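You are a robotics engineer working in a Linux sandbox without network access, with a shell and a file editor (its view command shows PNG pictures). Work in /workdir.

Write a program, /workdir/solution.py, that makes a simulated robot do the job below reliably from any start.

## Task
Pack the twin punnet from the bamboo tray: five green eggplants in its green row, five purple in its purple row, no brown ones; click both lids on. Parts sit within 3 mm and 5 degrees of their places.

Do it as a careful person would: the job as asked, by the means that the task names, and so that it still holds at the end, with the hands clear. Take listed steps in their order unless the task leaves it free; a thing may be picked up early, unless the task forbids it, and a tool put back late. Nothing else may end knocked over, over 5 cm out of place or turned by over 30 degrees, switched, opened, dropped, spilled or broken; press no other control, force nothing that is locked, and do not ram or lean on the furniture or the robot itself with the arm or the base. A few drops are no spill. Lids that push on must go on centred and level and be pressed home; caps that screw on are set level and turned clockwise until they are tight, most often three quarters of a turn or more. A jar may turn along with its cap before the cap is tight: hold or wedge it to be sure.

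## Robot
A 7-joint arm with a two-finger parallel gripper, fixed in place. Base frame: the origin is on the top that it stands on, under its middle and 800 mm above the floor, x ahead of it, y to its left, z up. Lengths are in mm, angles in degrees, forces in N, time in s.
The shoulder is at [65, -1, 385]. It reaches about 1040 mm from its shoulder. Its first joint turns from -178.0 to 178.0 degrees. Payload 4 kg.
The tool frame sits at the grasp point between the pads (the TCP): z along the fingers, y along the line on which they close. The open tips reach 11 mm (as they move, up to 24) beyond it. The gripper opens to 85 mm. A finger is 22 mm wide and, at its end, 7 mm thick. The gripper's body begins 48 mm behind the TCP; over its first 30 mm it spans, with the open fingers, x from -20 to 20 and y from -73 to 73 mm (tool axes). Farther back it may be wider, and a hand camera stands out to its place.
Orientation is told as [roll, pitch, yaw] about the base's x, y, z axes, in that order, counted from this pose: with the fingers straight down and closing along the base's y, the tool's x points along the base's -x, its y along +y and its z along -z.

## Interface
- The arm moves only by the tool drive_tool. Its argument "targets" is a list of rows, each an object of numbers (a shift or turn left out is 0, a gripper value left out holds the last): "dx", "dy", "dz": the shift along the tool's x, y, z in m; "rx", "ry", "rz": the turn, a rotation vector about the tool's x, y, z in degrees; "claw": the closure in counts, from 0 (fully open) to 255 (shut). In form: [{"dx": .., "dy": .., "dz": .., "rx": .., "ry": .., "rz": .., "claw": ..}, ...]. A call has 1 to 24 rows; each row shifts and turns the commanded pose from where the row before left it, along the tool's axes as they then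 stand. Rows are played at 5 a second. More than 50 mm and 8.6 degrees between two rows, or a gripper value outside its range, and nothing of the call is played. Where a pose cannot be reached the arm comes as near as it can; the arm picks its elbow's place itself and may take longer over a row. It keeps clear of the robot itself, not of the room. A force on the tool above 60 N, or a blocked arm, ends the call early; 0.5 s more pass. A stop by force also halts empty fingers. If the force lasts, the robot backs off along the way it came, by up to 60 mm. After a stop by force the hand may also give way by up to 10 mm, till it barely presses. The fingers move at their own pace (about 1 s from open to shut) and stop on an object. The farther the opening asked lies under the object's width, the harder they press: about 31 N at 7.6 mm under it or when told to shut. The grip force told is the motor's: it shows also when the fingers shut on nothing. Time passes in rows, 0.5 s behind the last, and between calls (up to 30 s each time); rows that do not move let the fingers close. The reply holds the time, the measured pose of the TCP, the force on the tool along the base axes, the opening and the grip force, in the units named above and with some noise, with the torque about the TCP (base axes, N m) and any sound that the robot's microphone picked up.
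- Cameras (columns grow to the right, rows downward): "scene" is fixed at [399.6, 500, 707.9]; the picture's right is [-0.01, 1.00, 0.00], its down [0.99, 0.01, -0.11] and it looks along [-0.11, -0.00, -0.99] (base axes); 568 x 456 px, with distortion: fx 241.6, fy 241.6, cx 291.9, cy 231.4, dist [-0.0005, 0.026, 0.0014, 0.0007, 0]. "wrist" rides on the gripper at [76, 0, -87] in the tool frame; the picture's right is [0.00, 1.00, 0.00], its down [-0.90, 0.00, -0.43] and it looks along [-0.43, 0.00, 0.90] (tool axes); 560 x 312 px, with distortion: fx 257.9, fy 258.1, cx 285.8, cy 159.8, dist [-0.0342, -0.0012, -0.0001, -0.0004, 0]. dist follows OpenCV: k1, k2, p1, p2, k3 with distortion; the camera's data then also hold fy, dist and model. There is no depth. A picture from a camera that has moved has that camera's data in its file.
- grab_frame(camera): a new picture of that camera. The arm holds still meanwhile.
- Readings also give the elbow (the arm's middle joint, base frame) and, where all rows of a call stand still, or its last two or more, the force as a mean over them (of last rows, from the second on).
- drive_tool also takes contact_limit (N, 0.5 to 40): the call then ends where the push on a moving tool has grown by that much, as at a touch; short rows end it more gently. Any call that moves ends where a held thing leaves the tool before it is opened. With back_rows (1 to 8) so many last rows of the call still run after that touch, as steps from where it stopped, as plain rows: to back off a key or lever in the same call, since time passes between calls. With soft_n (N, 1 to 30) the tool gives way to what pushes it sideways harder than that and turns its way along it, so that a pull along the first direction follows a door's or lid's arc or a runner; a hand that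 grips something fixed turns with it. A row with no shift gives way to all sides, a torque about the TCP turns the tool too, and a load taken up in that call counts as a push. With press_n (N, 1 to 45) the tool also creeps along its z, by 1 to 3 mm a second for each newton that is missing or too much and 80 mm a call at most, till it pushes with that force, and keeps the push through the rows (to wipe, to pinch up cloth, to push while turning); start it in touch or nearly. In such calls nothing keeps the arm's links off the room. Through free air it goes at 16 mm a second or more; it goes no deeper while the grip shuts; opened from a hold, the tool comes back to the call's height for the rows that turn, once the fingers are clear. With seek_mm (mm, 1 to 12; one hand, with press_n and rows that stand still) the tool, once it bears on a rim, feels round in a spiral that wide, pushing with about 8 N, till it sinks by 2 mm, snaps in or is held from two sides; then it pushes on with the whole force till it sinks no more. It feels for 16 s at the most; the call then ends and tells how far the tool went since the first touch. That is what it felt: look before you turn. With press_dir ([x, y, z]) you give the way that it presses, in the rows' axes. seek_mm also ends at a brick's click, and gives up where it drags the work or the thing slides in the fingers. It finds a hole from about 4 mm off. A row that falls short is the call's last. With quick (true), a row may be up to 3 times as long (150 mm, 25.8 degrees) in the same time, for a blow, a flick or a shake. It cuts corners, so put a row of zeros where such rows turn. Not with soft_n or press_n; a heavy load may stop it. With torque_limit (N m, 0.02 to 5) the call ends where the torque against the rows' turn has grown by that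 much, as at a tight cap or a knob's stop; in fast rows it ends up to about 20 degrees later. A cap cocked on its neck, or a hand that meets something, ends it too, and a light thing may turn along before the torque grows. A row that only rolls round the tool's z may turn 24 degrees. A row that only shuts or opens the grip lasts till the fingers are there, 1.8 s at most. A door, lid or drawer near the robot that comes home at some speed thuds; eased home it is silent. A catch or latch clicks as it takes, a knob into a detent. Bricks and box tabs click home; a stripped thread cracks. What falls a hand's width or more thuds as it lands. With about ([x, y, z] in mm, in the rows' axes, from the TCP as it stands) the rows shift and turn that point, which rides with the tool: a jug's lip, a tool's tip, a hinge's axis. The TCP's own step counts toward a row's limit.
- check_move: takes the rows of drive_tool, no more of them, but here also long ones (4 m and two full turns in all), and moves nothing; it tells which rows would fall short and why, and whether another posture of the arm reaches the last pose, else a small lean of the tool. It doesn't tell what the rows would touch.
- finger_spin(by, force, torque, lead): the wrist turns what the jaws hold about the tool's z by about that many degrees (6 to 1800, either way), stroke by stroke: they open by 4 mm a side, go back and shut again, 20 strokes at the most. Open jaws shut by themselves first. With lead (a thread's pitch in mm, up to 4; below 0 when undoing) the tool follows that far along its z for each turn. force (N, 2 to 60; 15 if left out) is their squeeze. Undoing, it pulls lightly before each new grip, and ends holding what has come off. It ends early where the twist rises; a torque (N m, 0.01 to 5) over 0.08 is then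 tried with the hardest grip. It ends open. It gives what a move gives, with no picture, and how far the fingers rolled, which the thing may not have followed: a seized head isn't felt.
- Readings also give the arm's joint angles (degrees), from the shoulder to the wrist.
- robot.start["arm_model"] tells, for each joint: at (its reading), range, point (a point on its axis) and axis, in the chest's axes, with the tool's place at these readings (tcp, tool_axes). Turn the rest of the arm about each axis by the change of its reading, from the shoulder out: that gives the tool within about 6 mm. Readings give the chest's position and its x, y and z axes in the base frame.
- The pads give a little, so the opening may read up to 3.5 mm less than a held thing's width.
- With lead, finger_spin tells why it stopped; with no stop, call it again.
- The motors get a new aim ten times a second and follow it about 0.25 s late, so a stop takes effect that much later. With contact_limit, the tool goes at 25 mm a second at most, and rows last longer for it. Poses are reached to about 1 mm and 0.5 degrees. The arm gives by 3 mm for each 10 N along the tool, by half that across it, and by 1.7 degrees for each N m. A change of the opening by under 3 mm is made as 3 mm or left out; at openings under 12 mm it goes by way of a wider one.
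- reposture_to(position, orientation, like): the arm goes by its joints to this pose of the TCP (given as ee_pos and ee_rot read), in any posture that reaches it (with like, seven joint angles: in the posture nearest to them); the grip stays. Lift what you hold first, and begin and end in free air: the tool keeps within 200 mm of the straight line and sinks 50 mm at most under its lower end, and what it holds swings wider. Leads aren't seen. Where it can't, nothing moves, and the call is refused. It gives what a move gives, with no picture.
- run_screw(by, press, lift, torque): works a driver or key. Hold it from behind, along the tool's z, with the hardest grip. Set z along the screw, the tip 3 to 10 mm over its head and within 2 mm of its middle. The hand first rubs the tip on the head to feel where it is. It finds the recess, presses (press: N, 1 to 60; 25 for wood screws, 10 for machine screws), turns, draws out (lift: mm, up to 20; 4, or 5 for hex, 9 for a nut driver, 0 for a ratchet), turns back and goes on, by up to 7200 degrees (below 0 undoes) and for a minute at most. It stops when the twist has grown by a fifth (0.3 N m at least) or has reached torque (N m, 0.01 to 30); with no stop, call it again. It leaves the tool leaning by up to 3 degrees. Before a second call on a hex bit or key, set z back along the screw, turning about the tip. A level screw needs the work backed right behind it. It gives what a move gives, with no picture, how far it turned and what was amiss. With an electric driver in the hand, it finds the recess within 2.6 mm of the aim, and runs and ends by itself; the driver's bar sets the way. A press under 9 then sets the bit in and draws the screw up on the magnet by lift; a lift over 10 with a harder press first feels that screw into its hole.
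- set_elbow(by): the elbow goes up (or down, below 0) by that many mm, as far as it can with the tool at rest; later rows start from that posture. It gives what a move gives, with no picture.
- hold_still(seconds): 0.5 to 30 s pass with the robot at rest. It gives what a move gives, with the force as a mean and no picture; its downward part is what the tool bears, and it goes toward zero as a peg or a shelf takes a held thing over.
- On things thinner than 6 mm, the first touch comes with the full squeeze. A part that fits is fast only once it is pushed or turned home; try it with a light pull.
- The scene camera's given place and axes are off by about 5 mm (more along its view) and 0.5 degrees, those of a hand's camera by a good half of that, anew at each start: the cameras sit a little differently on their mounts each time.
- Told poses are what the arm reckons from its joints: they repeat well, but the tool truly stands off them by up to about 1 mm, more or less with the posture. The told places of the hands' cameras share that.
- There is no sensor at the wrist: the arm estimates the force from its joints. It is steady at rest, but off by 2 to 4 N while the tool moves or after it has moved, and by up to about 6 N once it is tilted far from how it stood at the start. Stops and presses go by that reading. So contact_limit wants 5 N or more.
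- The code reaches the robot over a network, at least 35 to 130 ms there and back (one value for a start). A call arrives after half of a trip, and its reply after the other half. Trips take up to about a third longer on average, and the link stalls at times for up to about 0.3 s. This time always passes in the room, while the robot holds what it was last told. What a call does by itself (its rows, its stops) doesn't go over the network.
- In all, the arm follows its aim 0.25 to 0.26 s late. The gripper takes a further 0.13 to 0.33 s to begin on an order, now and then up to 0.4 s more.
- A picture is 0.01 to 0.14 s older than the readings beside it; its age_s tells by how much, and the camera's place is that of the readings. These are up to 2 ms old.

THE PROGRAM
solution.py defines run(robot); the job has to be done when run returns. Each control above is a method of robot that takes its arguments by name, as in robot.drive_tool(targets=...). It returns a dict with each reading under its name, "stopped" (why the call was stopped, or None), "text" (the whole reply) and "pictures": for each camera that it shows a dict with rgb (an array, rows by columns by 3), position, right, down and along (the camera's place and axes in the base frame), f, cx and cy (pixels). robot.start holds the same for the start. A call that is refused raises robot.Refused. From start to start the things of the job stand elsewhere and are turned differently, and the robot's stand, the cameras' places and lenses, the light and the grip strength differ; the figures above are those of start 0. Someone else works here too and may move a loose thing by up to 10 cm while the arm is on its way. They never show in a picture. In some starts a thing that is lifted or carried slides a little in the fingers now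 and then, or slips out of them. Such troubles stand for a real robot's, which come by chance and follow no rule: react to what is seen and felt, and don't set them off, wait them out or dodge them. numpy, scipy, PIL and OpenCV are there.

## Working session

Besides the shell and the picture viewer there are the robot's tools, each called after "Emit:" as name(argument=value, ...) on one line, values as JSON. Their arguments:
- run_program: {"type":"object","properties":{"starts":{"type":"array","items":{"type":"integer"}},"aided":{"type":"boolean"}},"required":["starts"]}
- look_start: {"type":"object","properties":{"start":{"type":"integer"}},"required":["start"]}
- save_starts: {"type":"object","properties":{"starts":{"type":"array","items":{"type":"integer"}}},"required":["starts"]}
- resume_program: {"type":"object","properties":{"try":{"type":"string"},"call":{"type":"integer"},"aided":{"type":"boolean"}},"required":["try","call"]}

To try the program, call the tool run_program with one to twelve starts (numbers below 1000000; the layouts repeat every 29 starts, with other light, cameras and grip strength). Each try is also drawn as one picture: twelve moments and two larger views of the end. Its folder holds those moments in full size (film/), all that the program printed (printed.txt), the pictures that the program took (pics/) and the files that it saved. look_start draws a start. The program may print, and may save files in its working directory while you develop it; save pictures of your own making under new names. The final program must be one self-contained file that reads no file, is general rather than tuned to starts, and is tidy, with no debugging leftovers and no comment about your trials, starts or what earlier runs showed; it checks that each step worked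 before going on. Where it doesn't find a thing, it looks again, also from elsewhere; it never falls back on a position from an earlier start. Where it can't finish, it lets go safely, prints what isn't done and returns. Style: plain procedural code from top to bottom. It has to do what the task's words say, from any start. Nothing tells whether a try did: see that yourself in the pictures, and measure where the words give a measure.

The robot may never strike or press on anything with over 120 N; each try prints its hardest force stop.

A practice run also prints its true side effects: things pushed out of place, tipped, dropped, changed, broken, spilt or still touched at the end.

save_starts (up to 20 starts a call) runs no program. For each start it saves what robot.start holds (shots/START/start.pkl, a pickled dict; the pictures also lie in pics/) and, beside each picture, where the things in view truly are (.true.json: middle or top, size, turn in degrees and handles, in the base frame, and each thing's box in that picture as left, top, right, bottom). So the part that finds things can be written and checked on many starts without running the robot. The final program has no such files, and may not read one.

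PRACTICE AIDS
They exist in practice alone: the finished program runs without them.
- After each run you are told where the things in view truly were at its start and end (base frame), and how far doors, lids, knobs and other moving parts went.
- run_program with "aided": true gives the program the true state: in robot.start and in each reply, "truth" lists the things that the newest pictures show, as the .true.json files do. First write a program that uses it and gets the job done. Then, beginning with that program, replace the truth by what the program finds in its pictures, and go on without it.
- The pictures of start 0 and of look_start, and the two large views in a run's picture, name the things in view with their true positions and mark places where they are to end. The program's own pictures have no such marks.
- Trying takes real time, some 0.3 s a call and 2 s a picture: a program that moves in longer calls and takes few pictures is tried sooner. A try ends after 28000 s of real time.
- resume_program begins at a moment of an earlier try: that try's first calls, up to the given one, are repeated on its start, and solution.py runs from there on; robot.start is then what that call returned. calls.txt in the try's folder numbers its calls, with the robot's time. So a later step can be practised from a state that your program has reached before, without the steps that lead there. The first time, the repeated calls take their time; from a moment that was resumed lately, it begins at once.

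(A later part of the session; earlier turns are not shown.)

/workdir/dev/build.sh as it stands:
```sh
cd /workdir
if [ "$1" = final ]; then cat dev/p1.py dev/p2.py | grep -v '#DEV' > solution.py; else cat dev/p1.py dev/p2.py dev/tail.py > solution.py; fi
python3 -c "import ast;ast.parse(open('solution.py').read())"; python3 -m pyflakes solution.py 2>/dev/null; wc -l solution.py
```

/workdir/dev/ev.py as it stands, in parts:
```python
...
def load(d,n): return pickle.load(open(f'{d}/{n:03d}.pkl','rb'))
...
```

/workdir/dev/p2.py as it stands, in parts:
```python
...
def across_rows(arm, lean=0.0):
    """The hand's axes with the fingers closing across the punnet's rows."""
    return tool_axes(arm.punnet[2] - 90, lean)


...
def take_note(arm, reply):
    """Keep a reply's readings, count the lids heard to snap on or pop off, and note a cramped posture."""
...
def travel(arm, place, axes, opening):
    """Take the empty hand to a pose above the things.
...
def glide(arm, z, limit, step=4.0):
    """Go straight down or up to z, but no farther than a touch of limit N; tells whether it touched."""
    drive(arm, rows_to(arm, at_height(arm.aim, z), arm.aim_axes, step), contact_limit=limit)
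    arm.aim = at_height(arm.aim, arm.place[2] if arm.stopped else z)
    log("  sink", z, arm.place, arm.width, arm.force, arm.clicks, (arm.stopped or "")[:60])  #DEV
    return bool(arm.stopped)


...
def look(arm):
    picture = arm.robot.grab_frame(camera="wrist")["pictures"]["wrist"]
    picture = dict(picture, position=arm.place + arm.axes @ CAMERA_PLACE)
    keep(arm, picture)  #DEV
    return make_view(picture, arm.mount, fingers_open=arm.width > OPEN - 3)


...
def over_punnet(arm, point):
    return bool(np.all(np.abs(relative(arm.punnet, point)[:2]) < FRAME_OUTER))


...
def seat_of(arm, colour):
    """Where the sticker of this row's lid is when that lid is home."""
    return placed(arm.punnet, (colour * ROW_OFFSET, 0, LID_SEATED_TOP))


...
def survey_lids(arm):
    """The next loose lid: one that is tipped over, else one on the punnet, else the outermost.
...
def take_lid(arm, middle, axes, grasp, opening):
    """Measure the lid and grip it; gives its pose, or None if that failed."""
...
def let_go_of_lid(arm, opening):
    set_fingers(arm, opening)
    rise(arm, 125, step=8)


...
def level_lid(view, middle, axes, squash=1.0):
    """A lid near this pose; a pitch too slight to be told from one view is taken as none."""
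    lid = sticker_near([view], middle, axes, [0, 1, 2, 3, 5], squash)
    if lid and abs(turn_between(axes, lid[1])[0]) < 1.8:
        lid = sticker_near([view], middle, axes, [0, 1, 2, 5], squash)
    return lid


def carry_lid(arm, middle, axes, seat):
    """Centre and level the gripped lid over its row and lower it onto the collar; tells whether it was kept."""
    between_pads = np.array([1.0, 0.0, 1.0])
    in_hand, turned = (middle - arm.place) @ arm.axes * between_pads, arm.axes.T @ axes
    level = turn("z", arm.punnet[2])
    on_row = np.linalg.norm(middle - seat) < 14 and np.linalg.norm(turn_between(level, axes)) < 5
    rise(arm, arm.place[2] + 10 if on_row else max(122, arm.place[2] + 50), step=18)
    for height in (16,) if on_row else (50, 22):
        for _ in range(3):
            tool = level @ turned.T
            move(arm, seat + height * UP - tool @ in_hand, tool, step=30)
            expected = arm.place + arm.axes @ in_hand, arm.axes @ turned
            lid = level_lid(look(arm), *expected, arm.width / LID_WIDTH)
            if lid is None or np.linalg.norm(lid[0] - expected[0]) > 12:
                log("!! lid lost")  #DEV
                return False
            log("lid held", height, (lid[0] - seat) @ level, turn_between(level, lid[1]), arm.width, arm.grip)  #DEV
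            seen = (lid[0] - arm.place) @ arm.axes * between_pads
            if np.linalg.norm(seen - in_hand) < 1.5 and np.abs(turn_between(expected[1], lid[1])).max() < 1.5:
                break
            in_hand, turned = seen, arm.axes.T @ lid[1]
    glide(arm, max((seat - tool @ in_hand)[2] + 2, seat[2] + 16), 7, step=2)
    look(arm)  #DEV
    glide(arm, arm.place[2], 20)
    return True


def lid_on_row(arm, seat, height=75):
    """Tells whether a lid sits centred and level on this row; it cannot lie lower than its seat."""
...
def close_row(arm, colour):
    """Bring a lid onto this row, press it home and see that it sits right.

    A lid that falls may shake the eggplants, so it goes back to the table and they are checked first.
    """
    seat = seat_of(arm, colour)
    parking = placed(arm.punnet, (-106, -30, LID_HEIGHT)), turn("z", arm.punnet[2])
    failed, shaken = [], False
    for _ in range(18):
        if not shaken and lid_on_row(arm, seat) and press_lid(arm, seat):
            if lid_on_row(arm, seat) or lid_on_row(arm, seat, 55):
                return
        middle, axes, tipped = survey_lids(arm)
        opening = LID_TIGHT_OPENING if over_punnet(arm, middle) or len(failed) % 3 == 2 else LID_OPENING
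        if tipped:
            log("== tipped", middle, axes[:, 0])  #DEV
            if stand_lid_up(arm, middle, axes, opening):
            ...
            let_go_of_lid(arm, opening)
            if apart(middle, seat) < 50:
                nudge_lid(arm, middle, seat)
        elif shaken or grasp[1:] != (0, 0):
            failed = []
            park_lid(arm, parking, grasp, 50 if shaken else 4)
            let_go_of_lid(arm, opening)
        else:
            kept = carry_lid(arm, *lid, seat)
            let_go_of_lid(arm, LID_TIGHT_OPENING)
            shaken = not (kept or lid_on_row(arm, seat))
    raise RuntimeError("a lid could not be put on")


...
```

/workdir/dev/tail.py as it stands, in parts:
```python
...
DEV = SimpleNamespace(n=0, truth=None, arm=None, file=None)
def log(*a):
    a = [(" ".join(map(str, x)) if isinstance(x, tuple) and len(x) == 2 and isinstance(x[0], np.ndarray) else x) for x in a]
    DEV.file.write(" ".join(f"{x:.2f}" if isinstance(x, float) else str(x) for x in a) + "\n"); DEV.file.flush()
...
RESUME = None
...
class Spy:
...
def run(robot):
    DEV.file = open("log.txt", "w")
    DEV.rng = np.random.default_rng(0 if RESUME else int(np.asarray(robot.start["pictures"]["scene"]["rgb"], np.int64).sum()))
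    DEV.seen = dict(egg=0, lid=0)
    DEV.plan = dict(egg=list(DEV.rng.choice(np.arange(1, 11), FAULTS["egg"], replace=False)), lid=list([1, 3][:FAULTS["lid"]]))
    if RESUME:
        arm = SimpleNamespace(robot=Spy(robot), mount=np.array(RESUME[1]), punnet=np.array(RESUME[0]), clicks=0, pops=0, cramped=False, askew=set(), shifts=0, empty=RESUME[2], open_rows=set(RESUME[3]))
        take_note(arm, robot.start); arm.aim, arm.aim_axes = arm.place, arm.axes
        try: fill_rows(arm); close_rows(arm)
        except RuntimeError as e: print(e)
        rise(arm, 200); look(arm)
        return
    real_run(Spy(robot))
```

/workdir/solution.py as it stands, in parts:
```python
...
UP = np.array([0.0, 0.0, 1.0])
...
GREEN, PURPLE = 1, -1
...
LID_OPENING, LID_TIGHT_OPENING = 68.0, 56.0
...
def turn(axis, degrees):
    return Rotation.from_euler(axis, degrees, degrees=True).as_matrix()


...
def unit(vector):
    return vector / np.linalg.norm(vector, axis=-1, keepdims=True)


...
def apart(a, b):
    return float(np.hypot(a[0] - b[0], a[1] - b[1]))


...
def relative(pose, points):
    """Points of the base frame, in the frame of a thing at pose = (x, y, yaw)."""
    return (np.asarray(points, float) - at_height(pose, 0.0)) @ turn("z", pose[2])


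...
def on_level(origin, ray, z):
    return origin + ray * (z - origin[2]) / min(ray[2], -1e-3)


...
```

```bash
cd /workdir && tail -22 runs/044_start188/log.txt | cut -c1-170; python3 - <<'E'
import pickle,glob
for f in sorted(glob.glob('runs/044_start188/*.pkl'))[126:]:
    d=pickle.load(open(f,'rb'))
    T=d['truth']; T=T['things'] if isinstance(T,dict) else T
    p=[(t['centre'][:2],t['tilt']) for t in T if 'eggplant' in t['name'] and abs(t['centre'][0]-536)<8 and abs(t['centre'][1]-24)<8]
    print(f[-7:],p,[(t['centre'],t['tilt']) for t in T if t['name']=='twin punnet'])
E
python3 - <<'E'
# how often does an eggplant's tilt jump during the lid phase, in all aided runs without injected drops
import pickle,glob,os,numpy as np
n=0;hits=[]
for d in sorted(glob.glob('/workdir/runs/0*_start*')):
    if not os.path.exists(d+'/log.txt'): continue
    L=open(d+'/log.txt').read()
    if '== lid' not in L: continue
    import re
    m=re.search(r'pic (\d+)',L[L.index('== lid'):])
    if not m: continue
    F=sorted(glob.glob(d+'/[0-9][0-9][0-9].pkl'))[int(m.group(1)):]
    if not F: continue
    try: last=pickle.load(open(F[-1],'rb'))
    except Exception as e: continue
    if last.get('truth') is None: continue
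    T=last['truth']; T=T['things'] if isinstance(T,dict) else T
    n+=1
    t=[(e['centre'],e['tilt']) for e in T if e['name']=='trimmed eggplant' and e['tilt']>6]
    if t: print(d[-12:], 'inj' if 'injected lid' in L else '', t, len([e for e in T if e['name']=='trimmed eggplant']))
print(n)
E
```

```text
  move [471.8  66.9  91.9] [-0.1 -0.8 -0.7] [0.2 0.  0. ] 52.80 [-0.1 -1.7  0.1] None J [  9  44   0 112   0  24  81]
  pic 139 call 505 [('ant', [474.0, 68.0, 31.0], -1.0, 3), ('lid', [472.0, 67.0, 61.0], -180.0, 0)]
lid held 22 [-0.1 -0.5 22.9] [-0.   0.2 -0. ] 52.80 23.80
  move [471.8  66.6  90.3] [-0.2 -0.1 -0.1] [0.2 0.  0. ] 52.80 [-0.6 -1.9  0.6] None J [  9  44   0 112   0  24  81]
  pic 140 call 507 [('ant', [474.0, 68.0, 31.0], -1.0, 3), ('lid', [472.0, 67.0, 60.0], -180.0, 0)]
lid held 22 [-0.2 -0.1 22. ] [-0.   0.2 -0.1] 52.80 24.60
  sink 75.00 [471.8  66.5  74.7] 52.80 [-1.3  0.9  1.5] 1 
  pic 141 call 509 [('ant', [474.0, 68.0, 31.0], -1.0, 3), ('lid', [472.0, 67.0, 44.0], -180.0, 0)]
  sink 74.70 [471.9  66.5  75. ] 52.80 [-1.4  1.   1.5] 1 
  move [471.7  66.6 125. ] [-0.2  0.1  0.1] [0. 0. 0.] 55.00 [-1.4 -1.3  1.1] None J [  9  39   0 112   0  29  80]
  move [471.8  66.9 134. ] [0.4 0.5 0.4] [ 0.1 -0.  -0.2] 68.50 [-1.1 -1.1  0.5] None J [  9  38   0 112   1  30  80]
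  pic 142 call 514 [('ant', [474.0, 68.0, 31.0], -1.0, 3), ('lid', [473.0, 67.0, 40.0], 180.0, 0)]
lid on row [ 0.5 -0.6  1.8] [ 0.  0. -0.]
  move [471.8  66.9  91.7] [-0.3 -0.3  0.3] [-0.3 -0.1 -0.2] 20.50 [-1.4 -1.   1.1] None J [  9  44   0 113   1  23  80]
  ## heard: snap
  sink 67.70 [472.   66.8  82.7] 20.50 [-2.2 -1.1  4. ] 2 stopped in row 11: the force on the tool changed by as much 
  move [471.7  66.8 100. ] [ 0.5  0.4 -0.6] [-0.3 -0.1 -0.1] 20.50 [-2.6 -0.2  0.8] None J [  9  43  -1 113   2  24  79]
  move [471.8  66.9 134. ] [-0.2 -0.  -0.6] [-0.   0.1  0.3] 68.50 [-0.6 -1.8 -0.8] None J [  8  38  -1 112   1  30  79]
  pic 143 call 519 [('ant', [474.0, 68.0, 31.0], -1.0, 3), ('lid', [473.0, 67.0, 39.0], 180.0, 0)]
lid on row [ 0.5 -0.8  0.2] [ 0.   0.  -0.2]
  move [471.7  66.9 200. ] [-0.  -0.2  0.1] [-0.   0.1  0.3] 68.50 [-2.2 -2.1 -1.4] None J [  7  30  -2 109   2  41  79]
  pic 144 call 521 
126.pkl [([535.0, 24.0], 3)] [([503.0, 67.0, 18.0], 0)]
127.pkl [([535.0, 24.0], 3)] [([503.0, 67.0, 18.0], 0)]
128.pkl [([535.0, 24.0], 3)] [([503.0, 67.0, 18.0], 0)]
129.pkl [([535.0, 24.0], 3)] [([503.0, 67.0, 18.0], 0)]
130.pkl [([535.0, 24.0], 3)] [([503.0, 67.0, 18.0], 0)]
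131.pkl [([535.0, 24.0], 3)] [([503.0, 67.0, 18.0], 0)]
132.pkl [([535.0, 24.0], 3)] [([503.0, 67.0, 18.0], 0)]
133.pkl [([535.0, 24.0], 3)] [([503.0, 67.0, 18.0], 0)]
134.pkl [([535.0, 24.0], 3)] [([503.0, 67.0, 18.0], 0)]
135.pkl [([535.0, 24.0], 3)] [([503.0, 67.0, 18.0], 0)]
136.pkl [([535.0, 24.0], 3)] [([503.0, 67.0, 18.0], 0)]
137.pkl [([535.0, 24.0], 3)] [([503.0, 67.0, 18.0], 0)]
138.pkl [([535.0, 24.0], 3)] [([503.0, 67.0, 18.0], 0)]
139.pkl [([535.0, 24.0], 3)] [([503.0, 67.0, 18.0], 0)]
140.pkl [([535.0, 24.0], 3)] [([503.0, 67.0, 18.0], 0)]
141.pkl [([535.0, 24.0], 3)] [([503.0, 67.0, 18.0], 0)]
142.pkl [([539.0, 24.0], 12)] [([504.0, 67.0, 18.0], 0)]
143.pkl [([539.0, 24.0], 12)] [([504.0, 67.0, 18.0], 0)]
144.pkl [([539.0, 24.0], 12)] [([504.0, 67.0, 18.0], 0)]
/012_start17  [([376.0, 214.0, 31.0], 12)] 10
s/012_start2  [([534.0, 52.0, 31.0], 12), ([471.0, -33.0, 31.0], 12)] 10
/012_start25  [([371.0, 385.0, 31.0], 12), ([402.0, 356.0, 31.0], 23)] 10
s/012_start3  [([407.0, 419.0, 31.0], 12)] 10
s/012_start7  [([360.0, 253.0, 31.0], 12)] 10
s/012_start8  [([586.0, 58.0, 31.0], 12)] 10
s/013_start2  [([536.0, -77.0, 31.0], 12)] 10
014_start110  [([537.0, 24.0, 31.0], 12)] 10
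016_start120 inj [([394.0, 282.0, 26.0], 131)] 10
016_start121 inj [([462.0, 296.0, 31.0], 12)] 10
016_start122 inj [([360.0, 305.0, 31.0], 19), ([415.0, 245.0, 31.0], 14)] 10
020_start119 inj [([381.0, 453.0, 31.0], 16), ([421.0, 320.0, 28.0], 97)] 10
020_start124 inj [([525.0, 101.0, 31.0], 12)] 10
021_start126 inj [([399.0, 425.0, 27.0], 133)] 10
021_start128 inj [([355.0, 310.0, 31.0], 12), ([300.0, 370.0, 26.0], 132), ([374.0, 388.0, 31.0], 8)] 10
021_start129 inj [([334.0, 409.0, 31.0], 12)] 10
023_start126  [([398.0, 424.0, 27.0], 133)] 10
024_start126  [([399.0, 424.0, 27.0], 133)] 10
035_start170  [([430.0, 327.0, 29.0], 85)] 10
035_start178  [([342.0, 416.0, 26.0], 132)] 10
035_start179  [([462.0, 297.0, 27.0], 141), ([416.0, 248.0, 28.0], 108)] 10
035_start180  [([465.0, 293.0, 27.0], 129), ([434.0, 326.0, 27.0], 137)] 10
035_start194  [([431.0, 325.0, 26.0], 132)] 10
036_start179  [([417.0, 250.0, 31.0], 8)] 10
042_start120  [([387.0, 279.0, 26.0], 131)] 10
043_start182 inj [([528.0, 61.0, 31.0], 16), ([521.0, -70.0, 31.0], 12)] 10
043_start188 inj [([543.0, 153.0, 37.0], 14), ([490.0, 110.0, 33.0], 19), ([541.0, 22.0, 37.0], 21), ([480.0, 67.0, 33.0], 10), ([483.0, 153.0, 33.0], 7), ([488.0, -13.0, 33.0], 15), ([482.0, 22.0, 33.0], 15)] 10
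043_start198 inj [([414.0, 250.0, 31.0], 12)] 10
043_start209 inj [([355.0, 309.0, 31.0], 8), ([299.0, 373.0, 31.0], 12), ([391.0, 285.0, 31.0], 14)] 10
044_start188 inj [([539.0, 24.0, 31.0], 12)] 10
044_start209 inj [([357.0, 315.0, 31.0], 12)] 10
95
```

```bash
cd /workdir && cat > dev/jolt.py <<'E'
import pickle,glob,os,re,sys,numpy as np
n=0
for d in sorted(glob.glob('/workdir/runs/0*_start*')):
    if int(d.split('/')[-1][:3])<int(sys.argv[1]) or not os.path.exists(d+'/log.txt'): continue
    L=open(d+'/log.txt').read()
    if '== lid' not in L: continue
    L=L[L.index('== lid'):]
    parts=re.split(r'  pic (\d+)',L)
    prev=None; seen=False
    for k in range(1,len(parts),2):
        f=d+f'/{int(parts[k]):03d}.pkl'
        if not os.path.exists(f): continue
        T=pickle.load(open(f,'rb')).get('truth')
        if T is None: continue
        seen=True
        T=T['things'] if isinstance(T,dict) else T
        E=[(np.array(e['centre']),e['tilt']) for e in T if e['name']=='trimmed eggplant']
        if prev is None: prev=[]
        for c,t in E:
            m=[i for i,(pc,pt) in enumerate(prev) if np.linalg.norm(pc-c)<15]
            if not m: prev.append((c,t)); continue
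            pc,pt=prev[m[0]]
            if abs(pt-t)>3 or np.linalg.norm(pc-c)>2.3:
                ctx=parts[k-1]+parts[k+1].split('\n',1)[1][:60]
                tag=[w for w in ('injected','snap','nudged','gripped','lid on row','lid held','left the tool') if w in ctx]
                print(d[-12:],parts[k],pc[:2],pt,'->',c[:2],t,tag,'snaps before',''.join(parts[:k-1]).count('heard: snap'))
            prev[m[0]]=(c,t)
    n+=seen
print(n)
E
python3 dev/jolt.py 12 | grep -v injected | grep -v 043_start188 | cut -c1-150
```

```text
s/012_start3 77 [333. 406.] 3 -> [335. 409.] 12 ['lid on row'] snaps before 1
s/012_start3 78 [467. 362.] 12 -> [466. 358.] 3 ['snap', 'lid on row'] snaps before 1
s/012_start3 78 [335. 409.] 12 -> [332. 405.] 3 ['snap', 'lid on row'] snaps before 1
s/013_start2 76 [532. -76.] 3 -> [536. -77.] 12 ['lid on row'] snaps before 1
014_start110 79 [534.  25.] 3 -> [537.  24.] 12 ['lid on row'] snaps before 1
016_start120 119 [358. 311.] 3 -> [360. 313.] 3 [] snaps before 0
016_start120 119 [327. 342.] 3 -> [330. 344.] 3 [] snaps before 0
016_start120 119 [297. 370.] 3 -> [301. 373.] 3 [] snaps before 0
016_start120 119 [386. 279.] 131 -> [394. 282.] 131 [] snaps before 0
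016_start120 119 [417. 251.] 3 -> [419. 253.] 3 [] snaps before 0
021_start129 153 [331. 405.] 3 -> [334. 409.] 12 ['lid on row'] snaps before 1
043_start198 78 [464. 297.] 17 -> [461. 296.] 3 ['gripped', 'left the tool'] snaps before 0
043_start198 78 [297. 371.] 3 -> [295. 369.] 3 ['gripped', 'left the tool'] snaps before 0
044_start120 86 [419. 252.] 4 -> [417. 251.] 4 [] snaps before 0
044_start120 87 [417. 251.] 4 -> [417. 251.] 3 [] snaps before 0
044_start120 95 [463. 295.] 3 -> [461. 294.] 3 [] snaps before 0
044_start120 96 [461. 294.] 3 -> [461. 295.] 3 [] snaps before 0
044_start120 101 [402. 356.] 3 -> [401. 355.] 3 [] snaps before 0
044_start120 102 [401. 355.] 3 -> [401. 355.] 3 [] snaps before 0
044_start120 106 [372. 385.] 4 -> [371. 384.] 4 [] snaps before 0
044_start120 107 [371. 384.] 4 -> [370. 384.] 3 [] snaps before 0
044_start182 102 [586. -70.] 3 -> [585. -69.] 3 [] snaps before 0
044_start182 103 [585. -69.] 3 -> [584. -69.] 3 [] snaps before 0
044_start182 107 [585. -27.] 3 -> [584. -25.] 3 [] snaps before 0
044_start182 108 [584. -25.] 3 -> [585. -26.] 3 [] snaps before 0
044_start182 112 [586.  16.] 3 -> [585.  17.] 3 [] snaps before 0
044_start182 113 [585.  17.] 3 -> [585.  16.] 3 [] snaps before 0
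044_start182 116 [585.  17.] 4 -> [584.  17.] 4 [] snaps before 0
044_start182 117 [584.  17.] 4 -> [584.  17.] 3 [] snaps before 0
044_start182 121 [586.  59.] 4 -> [584.  59.] 4 [] snaps before 0
044_start182 122 [584.  59.] 4 -> [584.  59.] 3 [] snaps before 0
044_start182 125 [585.  59.] 3 -> [584.  60.] 3 [] snaps before 0
044_start182 126 [584.  60.] 3 -> [584.  60.] 3 [] snaps before 0
044_start188 142 [535.  24.] 3 -> [539.  24.] 12 ['lid on row'] snaps before 1
94
```

```bash
cd /workdir && cat dev/setres.py; grep -n "call 49[0-9]\|call 50[0-9]" runs/044_start188/log.txt | cut -c1-100; sed -n 490,505p runs/044_start188/calls.txt | cut -c1-140; grep -c . runs/044_start188/calls.txt
```

```text
import sys,re; sys.path.insert(0,'/workdir/dev')
from ev import *
t=open('/workdir/dev/tail.py').read()
if len(sys.argv)>2:
    r=load('/workdir/runs/'+sys.argv[1],int(sys.argv[2]))
    v=f"({r['punnet'].round(2).tolist()},{r['mount'].round(2).tolist()},{{1:[],-1:[]}},{sys.argv[3]})"
else: v='None'
open('/workdir/dev/tail.py','w').write(re.sub(r"RESUME = .*","RESUME = "+v,t,count=1)); print(v)
567:  pic 135 call 490 
572:  pic 136 call 493 [('lid', [397.0, 41.0, 21.0], -180.0, 0)]
578:  pic 137 call 500 [('lid', [397.0, 41.0, 21.0], -180.0, 0)]
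581:  pic 138 call 503 [('ant', [474.0, 68.0, 31.0], -1.0, 3), ('lid', [472.0, 68.0, 88.0], -180.0, 
584:  pic 139 call 505 [('ant', [474.0, 68.0, 31.0], -1.0, 3), ('lid', [472.0, 67.0, 61.0], -180.0, 
587:  pic 140 call 507 [('ant', [474.0, 68.0, 31.0], -1.0, 3), ('lid', [472.0, 67.0, 60.0], -180.0, 
590:  pic 141 call 509 [('ant', [474.0, 68.0, 31.0], -1.0, 3), ('lid', [472.0, 67.0, 44.0], -180.0, 
490 622.2 s grab_frame
491 624.3 s drive_tool
492 625.7 s drive_tool
493 625.8 s grab_frame
494 627.3 s drive_tool
495 629.7 s drive_tool
496 631.7 s drive_tool
497 633.1 s drive_tool
498 634.0 s drive_tool
499 634.8 s drive_tool
500 634.9 s grab_frame
501 636.6 s drive_tool
502 638.0 s drive_tool
503 638.1 s grab_frame
504 639.8 s drive_tool
505 640.0 s grab_frame
521
```

```bash
cd /workdir && python3 - <<'E'
s=open('dev/p2.py').read()
a='''    glide(arm, max((seat - tool @ in_hand)[2] + 2, seat[2] + 16), 7, step=2)
'''
assert a in s
s=s.replace(a,'''    glide(arm, max((seat - tool @ in_hand)[2] + 2, seat[2] + release), 7, step=2)
''')
s=s.replace('def carry_lid(arm, middle, axes, seat):','def carry_lid(arm, middle, axes, seat, release=16):')
open('dev/p2.py','w').write(s)
E
python3 dev/setres.py 044_start188 135 '[-1]'; sed -i 's/^FAULTS = .*/FAULTS = dict(egg=0, lid=0)/' dev/tail.py
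cat > dev/exp.py <<'E'


def run(robot):
    DEV.file = open("log.txt", "w"); DEV.seen = dict(egg=0, lid=0); DEV.plan = dict(egg=[], lid=[])
    arm = SimpleNamespace(robot=Spy(robot), mount=np.array(RESUME[1]), punnet=np.array(RESUME[0]), clicks=0, pops=0, cramped=False, askew=set(), shifts=0, empty=RESUME[2], open_rows=set(RESUME[3]))
    take_note(arm, robot.start); arm.aim, arm.aim_axes = arm.place, arm.axes
    seat = seat_of(arm, PURPLE); level = turn("z", arm.punnet[2])
    def report(tag):
        travel(arm, seat_of(arm, GREEN) + 75 * UP, across_rows(arm), LID_OPENING)
        view = look(arm); g = level_lid(view, seat_of(arm, GREEN), level)
        g = on_level(view.place, unit(g[0] - view.place), 59)
        T = DEV.truth["things"] if isinstance(DEV.truth, dict) else DEV.truth
        print(tag, "green lid", np.round(((g - seat_of(arm, GREEN)) @ level)[:2], 2).tolist(), "tilts", [t["tilt"] for t in T if t["name"] == "trimmed eggplant"], "lid", [(relative(arm.punnet, t["centre"]).round(1).tolist(), t["tilt"]) for t in T if t["name"] == "punnet lid" and apart(t["centre"], seat) < 20])
    middle, axes, _ = survey_lids(arm)
    report("start")
    for release in (22, 22, 26, 30, 22, 36, 22, 26, 30, 22, 16, 16):
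        lid = take_lid(arm, middle, axes, (-90, 0, 0), LID_TIGHT_OPENING if over_punnet(arm, middle) else LID_OPENING)
        if lid is None:
            print("not taken"); let_go_of_lid(arm, 56); continue
        carry_lid(arm, *lid, seat, release)
        let_go_of_lid(arm, LID_TIGHT_OPENING)
        report(release)
        middle, axes = seat + 1.5 * UP, level
E
sh dev/build.sh && cat dev/exp.py >> solution.py
```

```text
([502.81, 66.86, -0.16],[-0.42, 0.34, -2.41, 0.1, -0.37, 0.25],{1:[],-1:[]},[-1])
1377 solution.py
```

Emit:
resume_program(try="044_start188", call=490, aided=true)

```text
start 188: the program ran to its end; ended at 912 s after 269 calls; force stops 0; side effects: none; picture: runs/045_start188/film.png
truly, at the start (base frame, mm): trimmed eggplant middle [776.0, 120.0, 24.0], turned -36.0 degrees; trimmed eggplant middle [721.0, 123.0, 24.0], turned 103.0 degrees; trimmed eggplant middle [664.0, 124.0, 24.0], turned -71.0 degrees; trimmed eggplant middle [720.0, 64.0, 24.0], turned -2.0 degrees; trimmed eggplant middle [662.0, 67.0, 24.0], turned -10.0 degrees; trimmed eggplant middle [774.0, -2.0, 24.0], turned -151.0 degrees; trimmed eggplant middle [717.0, 4.0, 24.0], turned -98.0 degrees; trimmed eggplant middle [655.0, 5.0, 24.0], turned 76.0 degrees; trimmed eggplant middle [712.0, -52.0, 24.0], turned 149.0 degrees; trimmed eggplant middle [655.0, -50.0, 24.0], turned 175.0 degrees; punnet lid middle [365.0, 95.0, 21.0], turned -180.0 degrees; punnet lid middle [250.0, 31.0, 21.0], turned 180.0 degrees; scale bowl middle [370.0, -460.0, 212.0], turned 180.0 degrees; twin punnet middle [503.0, 67.0, 18.0], turned 180.0 degrees; red carrier bag middle [665.0, -378.0, 22.0]; dial scale middle [370.0, -460.0, 83.0], turned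 180.0 degrees
truly, at the end (base frame, mm): trimmed eggplant middle [536.0, 151.0, 31.0], turned 44.0 degrees; trimmed eggplant middle [473.0, 109.0, 31.0], turned 103.0 degrees; trimmed eggplant middle [535.0, 24.0, 31.0], turned -70.0 degrees; trimmed eggplant middle [475.0, 68.0, 31.0], turned -2.0 degrees; trimmed eggplant middle [536.0, -19.0, 31.0], turned -11.0 degrees; trimmed eggplant middle [472.0, 152.0, 31.0], turned -151.0 degrees; trimmed eggplant middle [536.0, 109.0, 31.0], turned -98.0 degrees; trimmed eggplant middle [473.0, -19.0, 31.0], turned 76.0 degrees; trimmed eggplant middle [536.0, 67.0, 31.0], turned 149.0 degrees; trimmed eggplant middle [473.0, 25.0, 31.0], turned 174.0 degrees; punnet lid middle [534.0, 67.0, 39.0], turned 0.0 degrees; punnet lid middle [473.0, 67.0, 40.0], turned -180.0 degrees; twin punnet middle [503.0, 67.0, 18.0], turned 180.0 degrees; bamboo tray middle [716.0, 33.0, 8.0], turned 177.0 degrees; spoiled eggplant middle [777.0, 60.0, 24.0], turned 97.0 degrees; spoiled eggplant middle [770.0, -57.0, 24.0], turned 126.0 degrees
start green lid [-0.02, -0.46] tilts [3, 3, 3, 3, 3, 3, 3, 3, 3, 3] lid []
22 green lid [0.07, -0.7] tilts [3, 3, 3, 3, 3, 3, 3, 3, 3, 3] lid [([-30.8, 0.1, 40.0], 0)]
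22 green lid [-0.39, -0.88] tilts [3, 3, 3, 3, 3, 3, 3, 3, 3, 3] lid [([-30.8, 0.1, 40.0], 0)]
26 green lid [-0.86, -1.17] tilts [3, 3, 3, 3, 3, 3, 3, 3, 3, 3] lid [([-31.8, 0.1, 40.0], 0)]
30 green lid [-0.88, -1.27] tilts [3, 3, 3, 3, 3, 3, 3, 3, 3, 3] lid [([-31.8, 0.1, 40.0], 0)]
22 green lid [-0.77, -1.04] tilts [3, 3, 3, 3, 3, 3, 3, 3, 3, 3] lid [([-31.8, -0.9, 40.0], 0)]
36 green lid [-0.61, -1.44] tilts [3, 3, 3, 3, 3, 3, 3, 3, 3, 3] lid [([-31.8, 2.1, 43.0], 2)]
22 green lid [-0.77, -1.48] tilts [3, 3, 3, 3, 3, 3, 3, 3, 3, 3] lid [([-31.8, -0.9, 40.0], 0)]
26 green lid [-0.92, -0.96] tilts [3, 3, 3, 3, 3, 3, 3, 3, 3, 3] lid [([-30.8, -0.9, 40.0], 0)]
30 green lid [-0.64, -1.46] tilts [3, 3, 3, 3, 3, 3, 3, 3, 3, 3] lid [([-31.8, -0.9, 40.0], 0)]
22 green lid [-0.53, -0.67] tilts [3, 3, 3, 3, 3, 3, 3, 3, 3, 3] lid [([-31.8, 0.1, 40.0], 0)]
16 green lid [0.7, -1.02] tilts [3, 3, 3, 3, 3, 3, 3, 3, 3, 3] lid [([-29.8, 0.1, 40.0], 0)]
16 green lid [0.34, -0.86] tilts [3, 3, 3, 3, 3, 3, 3, 3, 3, 3] lid [([-29.8, 0.1, 40.0], 0)]
```

```bash
cd /workdir && awk '/== lid/{f=1} f' runs/044_start147/log.txt | grep -E "^(==|!!|standing|swivelled|nudged|lid on|lid gri|  sink|  ##)" | cut -c1-110 | tail -n +24 | head -70
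```

```text
lid gripped [338.2 -52.1  51.4] [47.9, 47.9, 47.9] 3.70
!! injected lid 2 8
!! lid lost
lid on row None
== tipped [325.3 -38.4  41. ] [1. 0. 0.]
  sink 45.14 [325.7 -53.3  52.5] 55.10 [ 0.5 -0.1  1.2] 0 stopped in row 12: the force on the tool changed by 
== tipped [325.3 -38.4  41. ] [1. 0. 0.]
  sink 45.14 [325.8 -52.5  57.3] 68.40 [1.  0.4 0.9] 0 stopped in row 11: the force on the tool changed by as 
== tipped [325.3 -38.4  41. ] [1. 0. 0.]
  sink 45.14 [325.7 -52.4  57.6] 68.40 [1.5 0.2 0. ] 0 stopped in row 11: the force on the tool changed by as 
== tipped [325.3 -38.4  41. ] [1. 0. 0.]
  sink 45.14 [325.9 -52.4  52.7] 55.10 [1.  0.3 0.5] 0 stopped in row 12: the force on the tool changed by as 
== tipped [325.3 -38.4  41. ] [1. 0. 0.]
  sink 45.14 [325.1 -53.2  57.6] 68.40 [-0.1  1.4  0.7] 0 stopped in row 11: the force on the tool changed by 
== tipped [325.3 -38.4  41. ] [1. 0. 0.]
  sink 45.14 [325.6 -52.8  54.5] 68.40 [1.9 0.4 4.2] 0 stopped in row 12: the force on the tool changed by as 
== tipped [325.3 -38.4  41. ] [1. 0. 0.]
  sink 45.14 [325.8 -51.9  52.3] 55.10 [ 1.   1.7 -0.1] 0 stopped in row 12: the force on the tool changed by 
== tipped [325.3 -36.4  41. ] [1. 0. 0.]
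  sink 45.14 [325.4 -51.1  50.7] 68.40 [1.1 0.9 0.7] 0 stopped in row 12: the force on the tool changed by as 
== tipped [325.3 -36.4  41. ] [1. 0. 0.]
  sink 45.14 [325.  -50.4  49.7] 68.40 [1.3 0.9 1.5] 0 stopped in row 12: the force on the tool changed by as 
== tipped [327.3 -38.4  41. ] [1. 0. 0.]
  sink 45.14 [327.1 -52.7  44. ] 55.10 [1.2 1.4 0.7] 0 
lid gripped [327.1 -52.8  44.7] [47.9, 47.9, 47.9] 3.70
  sink 123.64 [327.  -14.5 125.3] 47.90 [-0.6 -1.6  5.9] 0 
swivelled True 47.90 3.90
standing [-0.2 -0.5  0.7]
lid gripped [326.9 -63.8 126. ] [47.5, 47.5, 47.5] 4.10
  sink 43.14 [327.3 -24.5  44.8] 47.50 [ 0.7 -1.4  6.8] 0 
swivelled True 47.50 4.90
== recheck
lid on row None
== lid 1 [327.4 -38.4  41. ] (-90, 0, 0)
  sink 51.00 [327.8 -38.9  50.7] 55.10 [0.7 0.8 0.4] 0 
lid gripped [327.3 -39.1  51.6] [47.9, 47.9, 47.9] 3.80
  sink 75.00 [534.9 -33.2  75. ] 52.90 [-0.2 -0.9  0.6] 0 
  sink 75.00 [534.9 -33.1  75.2] 52.90 [-0.2 -0.7  0.8] 0 
```

```bash
cd /workdir && python3 - <<'E'
s=open('dev/p2.py').read()
def rep(a,b):
    global s
    assert s.count(a)==1,(s.count(a),a)
    s=s.replace(a,b)
rep('def carry_lid(arm, middle, axes, seat, release=16):','def carry_lid(arm, middle, axes, seat):')
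rep('''    """Centre and level the gripped lid over its row and lower it onto the collar; tells whether it was kept."""
''','''    """Centre and level the gripped lid over its row and lower it to the collar; tells whether it was kept.

    The fingertips stay above the other row's lid: opening beside it, they would jolt the punnet.
    """
''')
rep('''    glide(arm, max((seat - tool @ in_hand)[2] + 2, seat[2] + release), 7, step=2)
''','''    lowest = seat[2] + (16 if len(arm.open_rows) > 1 else 22)
    glide(arm, max((seat - tool @ in_hand)[2] + 2, lowest), 7, step=2)
''')
rep('''            kept = carry_lid(arm, *lid, seat)
            let_go_of_lid(arm, LID_TIGHT_OPENING)
            shaken = not (kept or lid_on_row(arm, seat))
''','''            shaken = not carry_lid(arm, *lid, seat)
            let_go_of_lid(arm, LID_TIGHT_OPENING)
''')
rep('for _ in range(18):','for _ in range(24):')
open('dev/p2.py','w').write(s)
E
python3 dev/setres.py; sed -i 's/^FAULTS = .*/FAULTS = dict(egg=0, lid=0)/' dev/tail.py; sh dev/build.sh; sed -n '/^def close_row(/,/^def close_rows/p' dev/p2.py
```

```text
None
1380 solution.py
def close_row(arm, colour):
    """Bring a lid onto this row, press it home and see that it sits right.

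    A lid that falls may shake the eggplants, so it goes back to the table and they are checked first.
    """
    seat = seat_of(arm, colour)
    parking = placed(arm.punnet, (-106, -30, LID_HEIGHT)), turn("z", arm.punnet[2])
    failed, shaken = [], False
    for _ in range(24):
        if not shaken and lid_on_row(arm, seat) and press_lid(arm, seat):
            if lid_on_row(arm, seat) or lid_on_row(arm, seat, 55):
                return
        middle, axes, tipped = survey_lids(arm)
        opening = LID_TIGHT_OPENING if over_punnet(arm, middle) or len(failed) % 3 == 2 else LID_OPENING
        if tipped:
            log("== tipped", middle, axes[:, 0])  #DEV
            if stand_lid_up(arm, middle, axes, opening):
                lay_lid_down(arm, middle, axes)
            else:
                failed.append((middle, None))
            continue
        if shaken and middle[2] < LID_HEIGHT + 5:
            log("== recheck")  #DEV
            pack_rows(arm)
            shaken = False
            continue
        grasp = plan_lid_grasp(middle, axes, parking, failed)
        log("== lid", colour, middle, grasp)  #DEV
        lid = take_lid(arm, middle, axes, grasp, opening)
        if lid is None:
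            failed.append((middle, grasp))
            let_go_of_lid(arm, opening)
            if apart(middle, seat) < 50:
                nudge_lid(arm, middle, seat)
        elif shaken or grasp[1:] != (0, 0):
            failed = []
            park_lid(arm, parking, grasp, 50 if shaken else 4)
            let_go_of_lid(arm, opening)
        else:
            shaken = not carry_lid(arm, *lid, seat)
            let_go_of_lid(arm, LID_TIGHT_OPENING)
    raise RuntimeError("a lid could not be put on")


def close_rows(arm):
```

```bash
cd /workdir && sed -i 's/^FAULTS = .*/FAULTS = dict(egg=1, lid=1)/; s/lid=list(\[1, 3\]/lid=list([2, 3]/' dev/tail.py && sh dev/build.sh && cat > dev/score.py <<'E'
"""Score aided dev runs from the last pickle's truth."""
import pickle,glob,sys,numpy as np
for d in sorted(glob.glob(f'/workdir/runs/{sys.argv[1]}_start*')):
    T=pickle.load(open(sorted(glob.glob(d+'/[0-9][0-9][0-9].pkl'))[-1],'rb'))['truth']; T=T['things'] if isinstance(T,dict) else T
    p=[t for t in T if t['name']=='twin punnet'][0]; a=np.radians(p['yaw']+180); R=np.array([[np.cos(a),-np.sin(a)],[np.sin(a),np.cos(a)]])
    E=[t for t in T if t['name']=='trimmed eggplant']; q=(np.array([e['centre'][:2] for e in E])-p['centre'][:2])@R
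    o=np.hypot(abs(q[:,0])-31,q[:,1]-42.5*np.round(q[:,1]/42.5))
    print(d[-12:],len(E),'max',o.max().round(1),'tilt',max(e['tilt'] for e in E),[t['centre'][2] for t in T if t['name']=='punnet lid'],open(d+'/log.txt').read().count('heard: snap'))
E
```

```text
1380 solution.py
```

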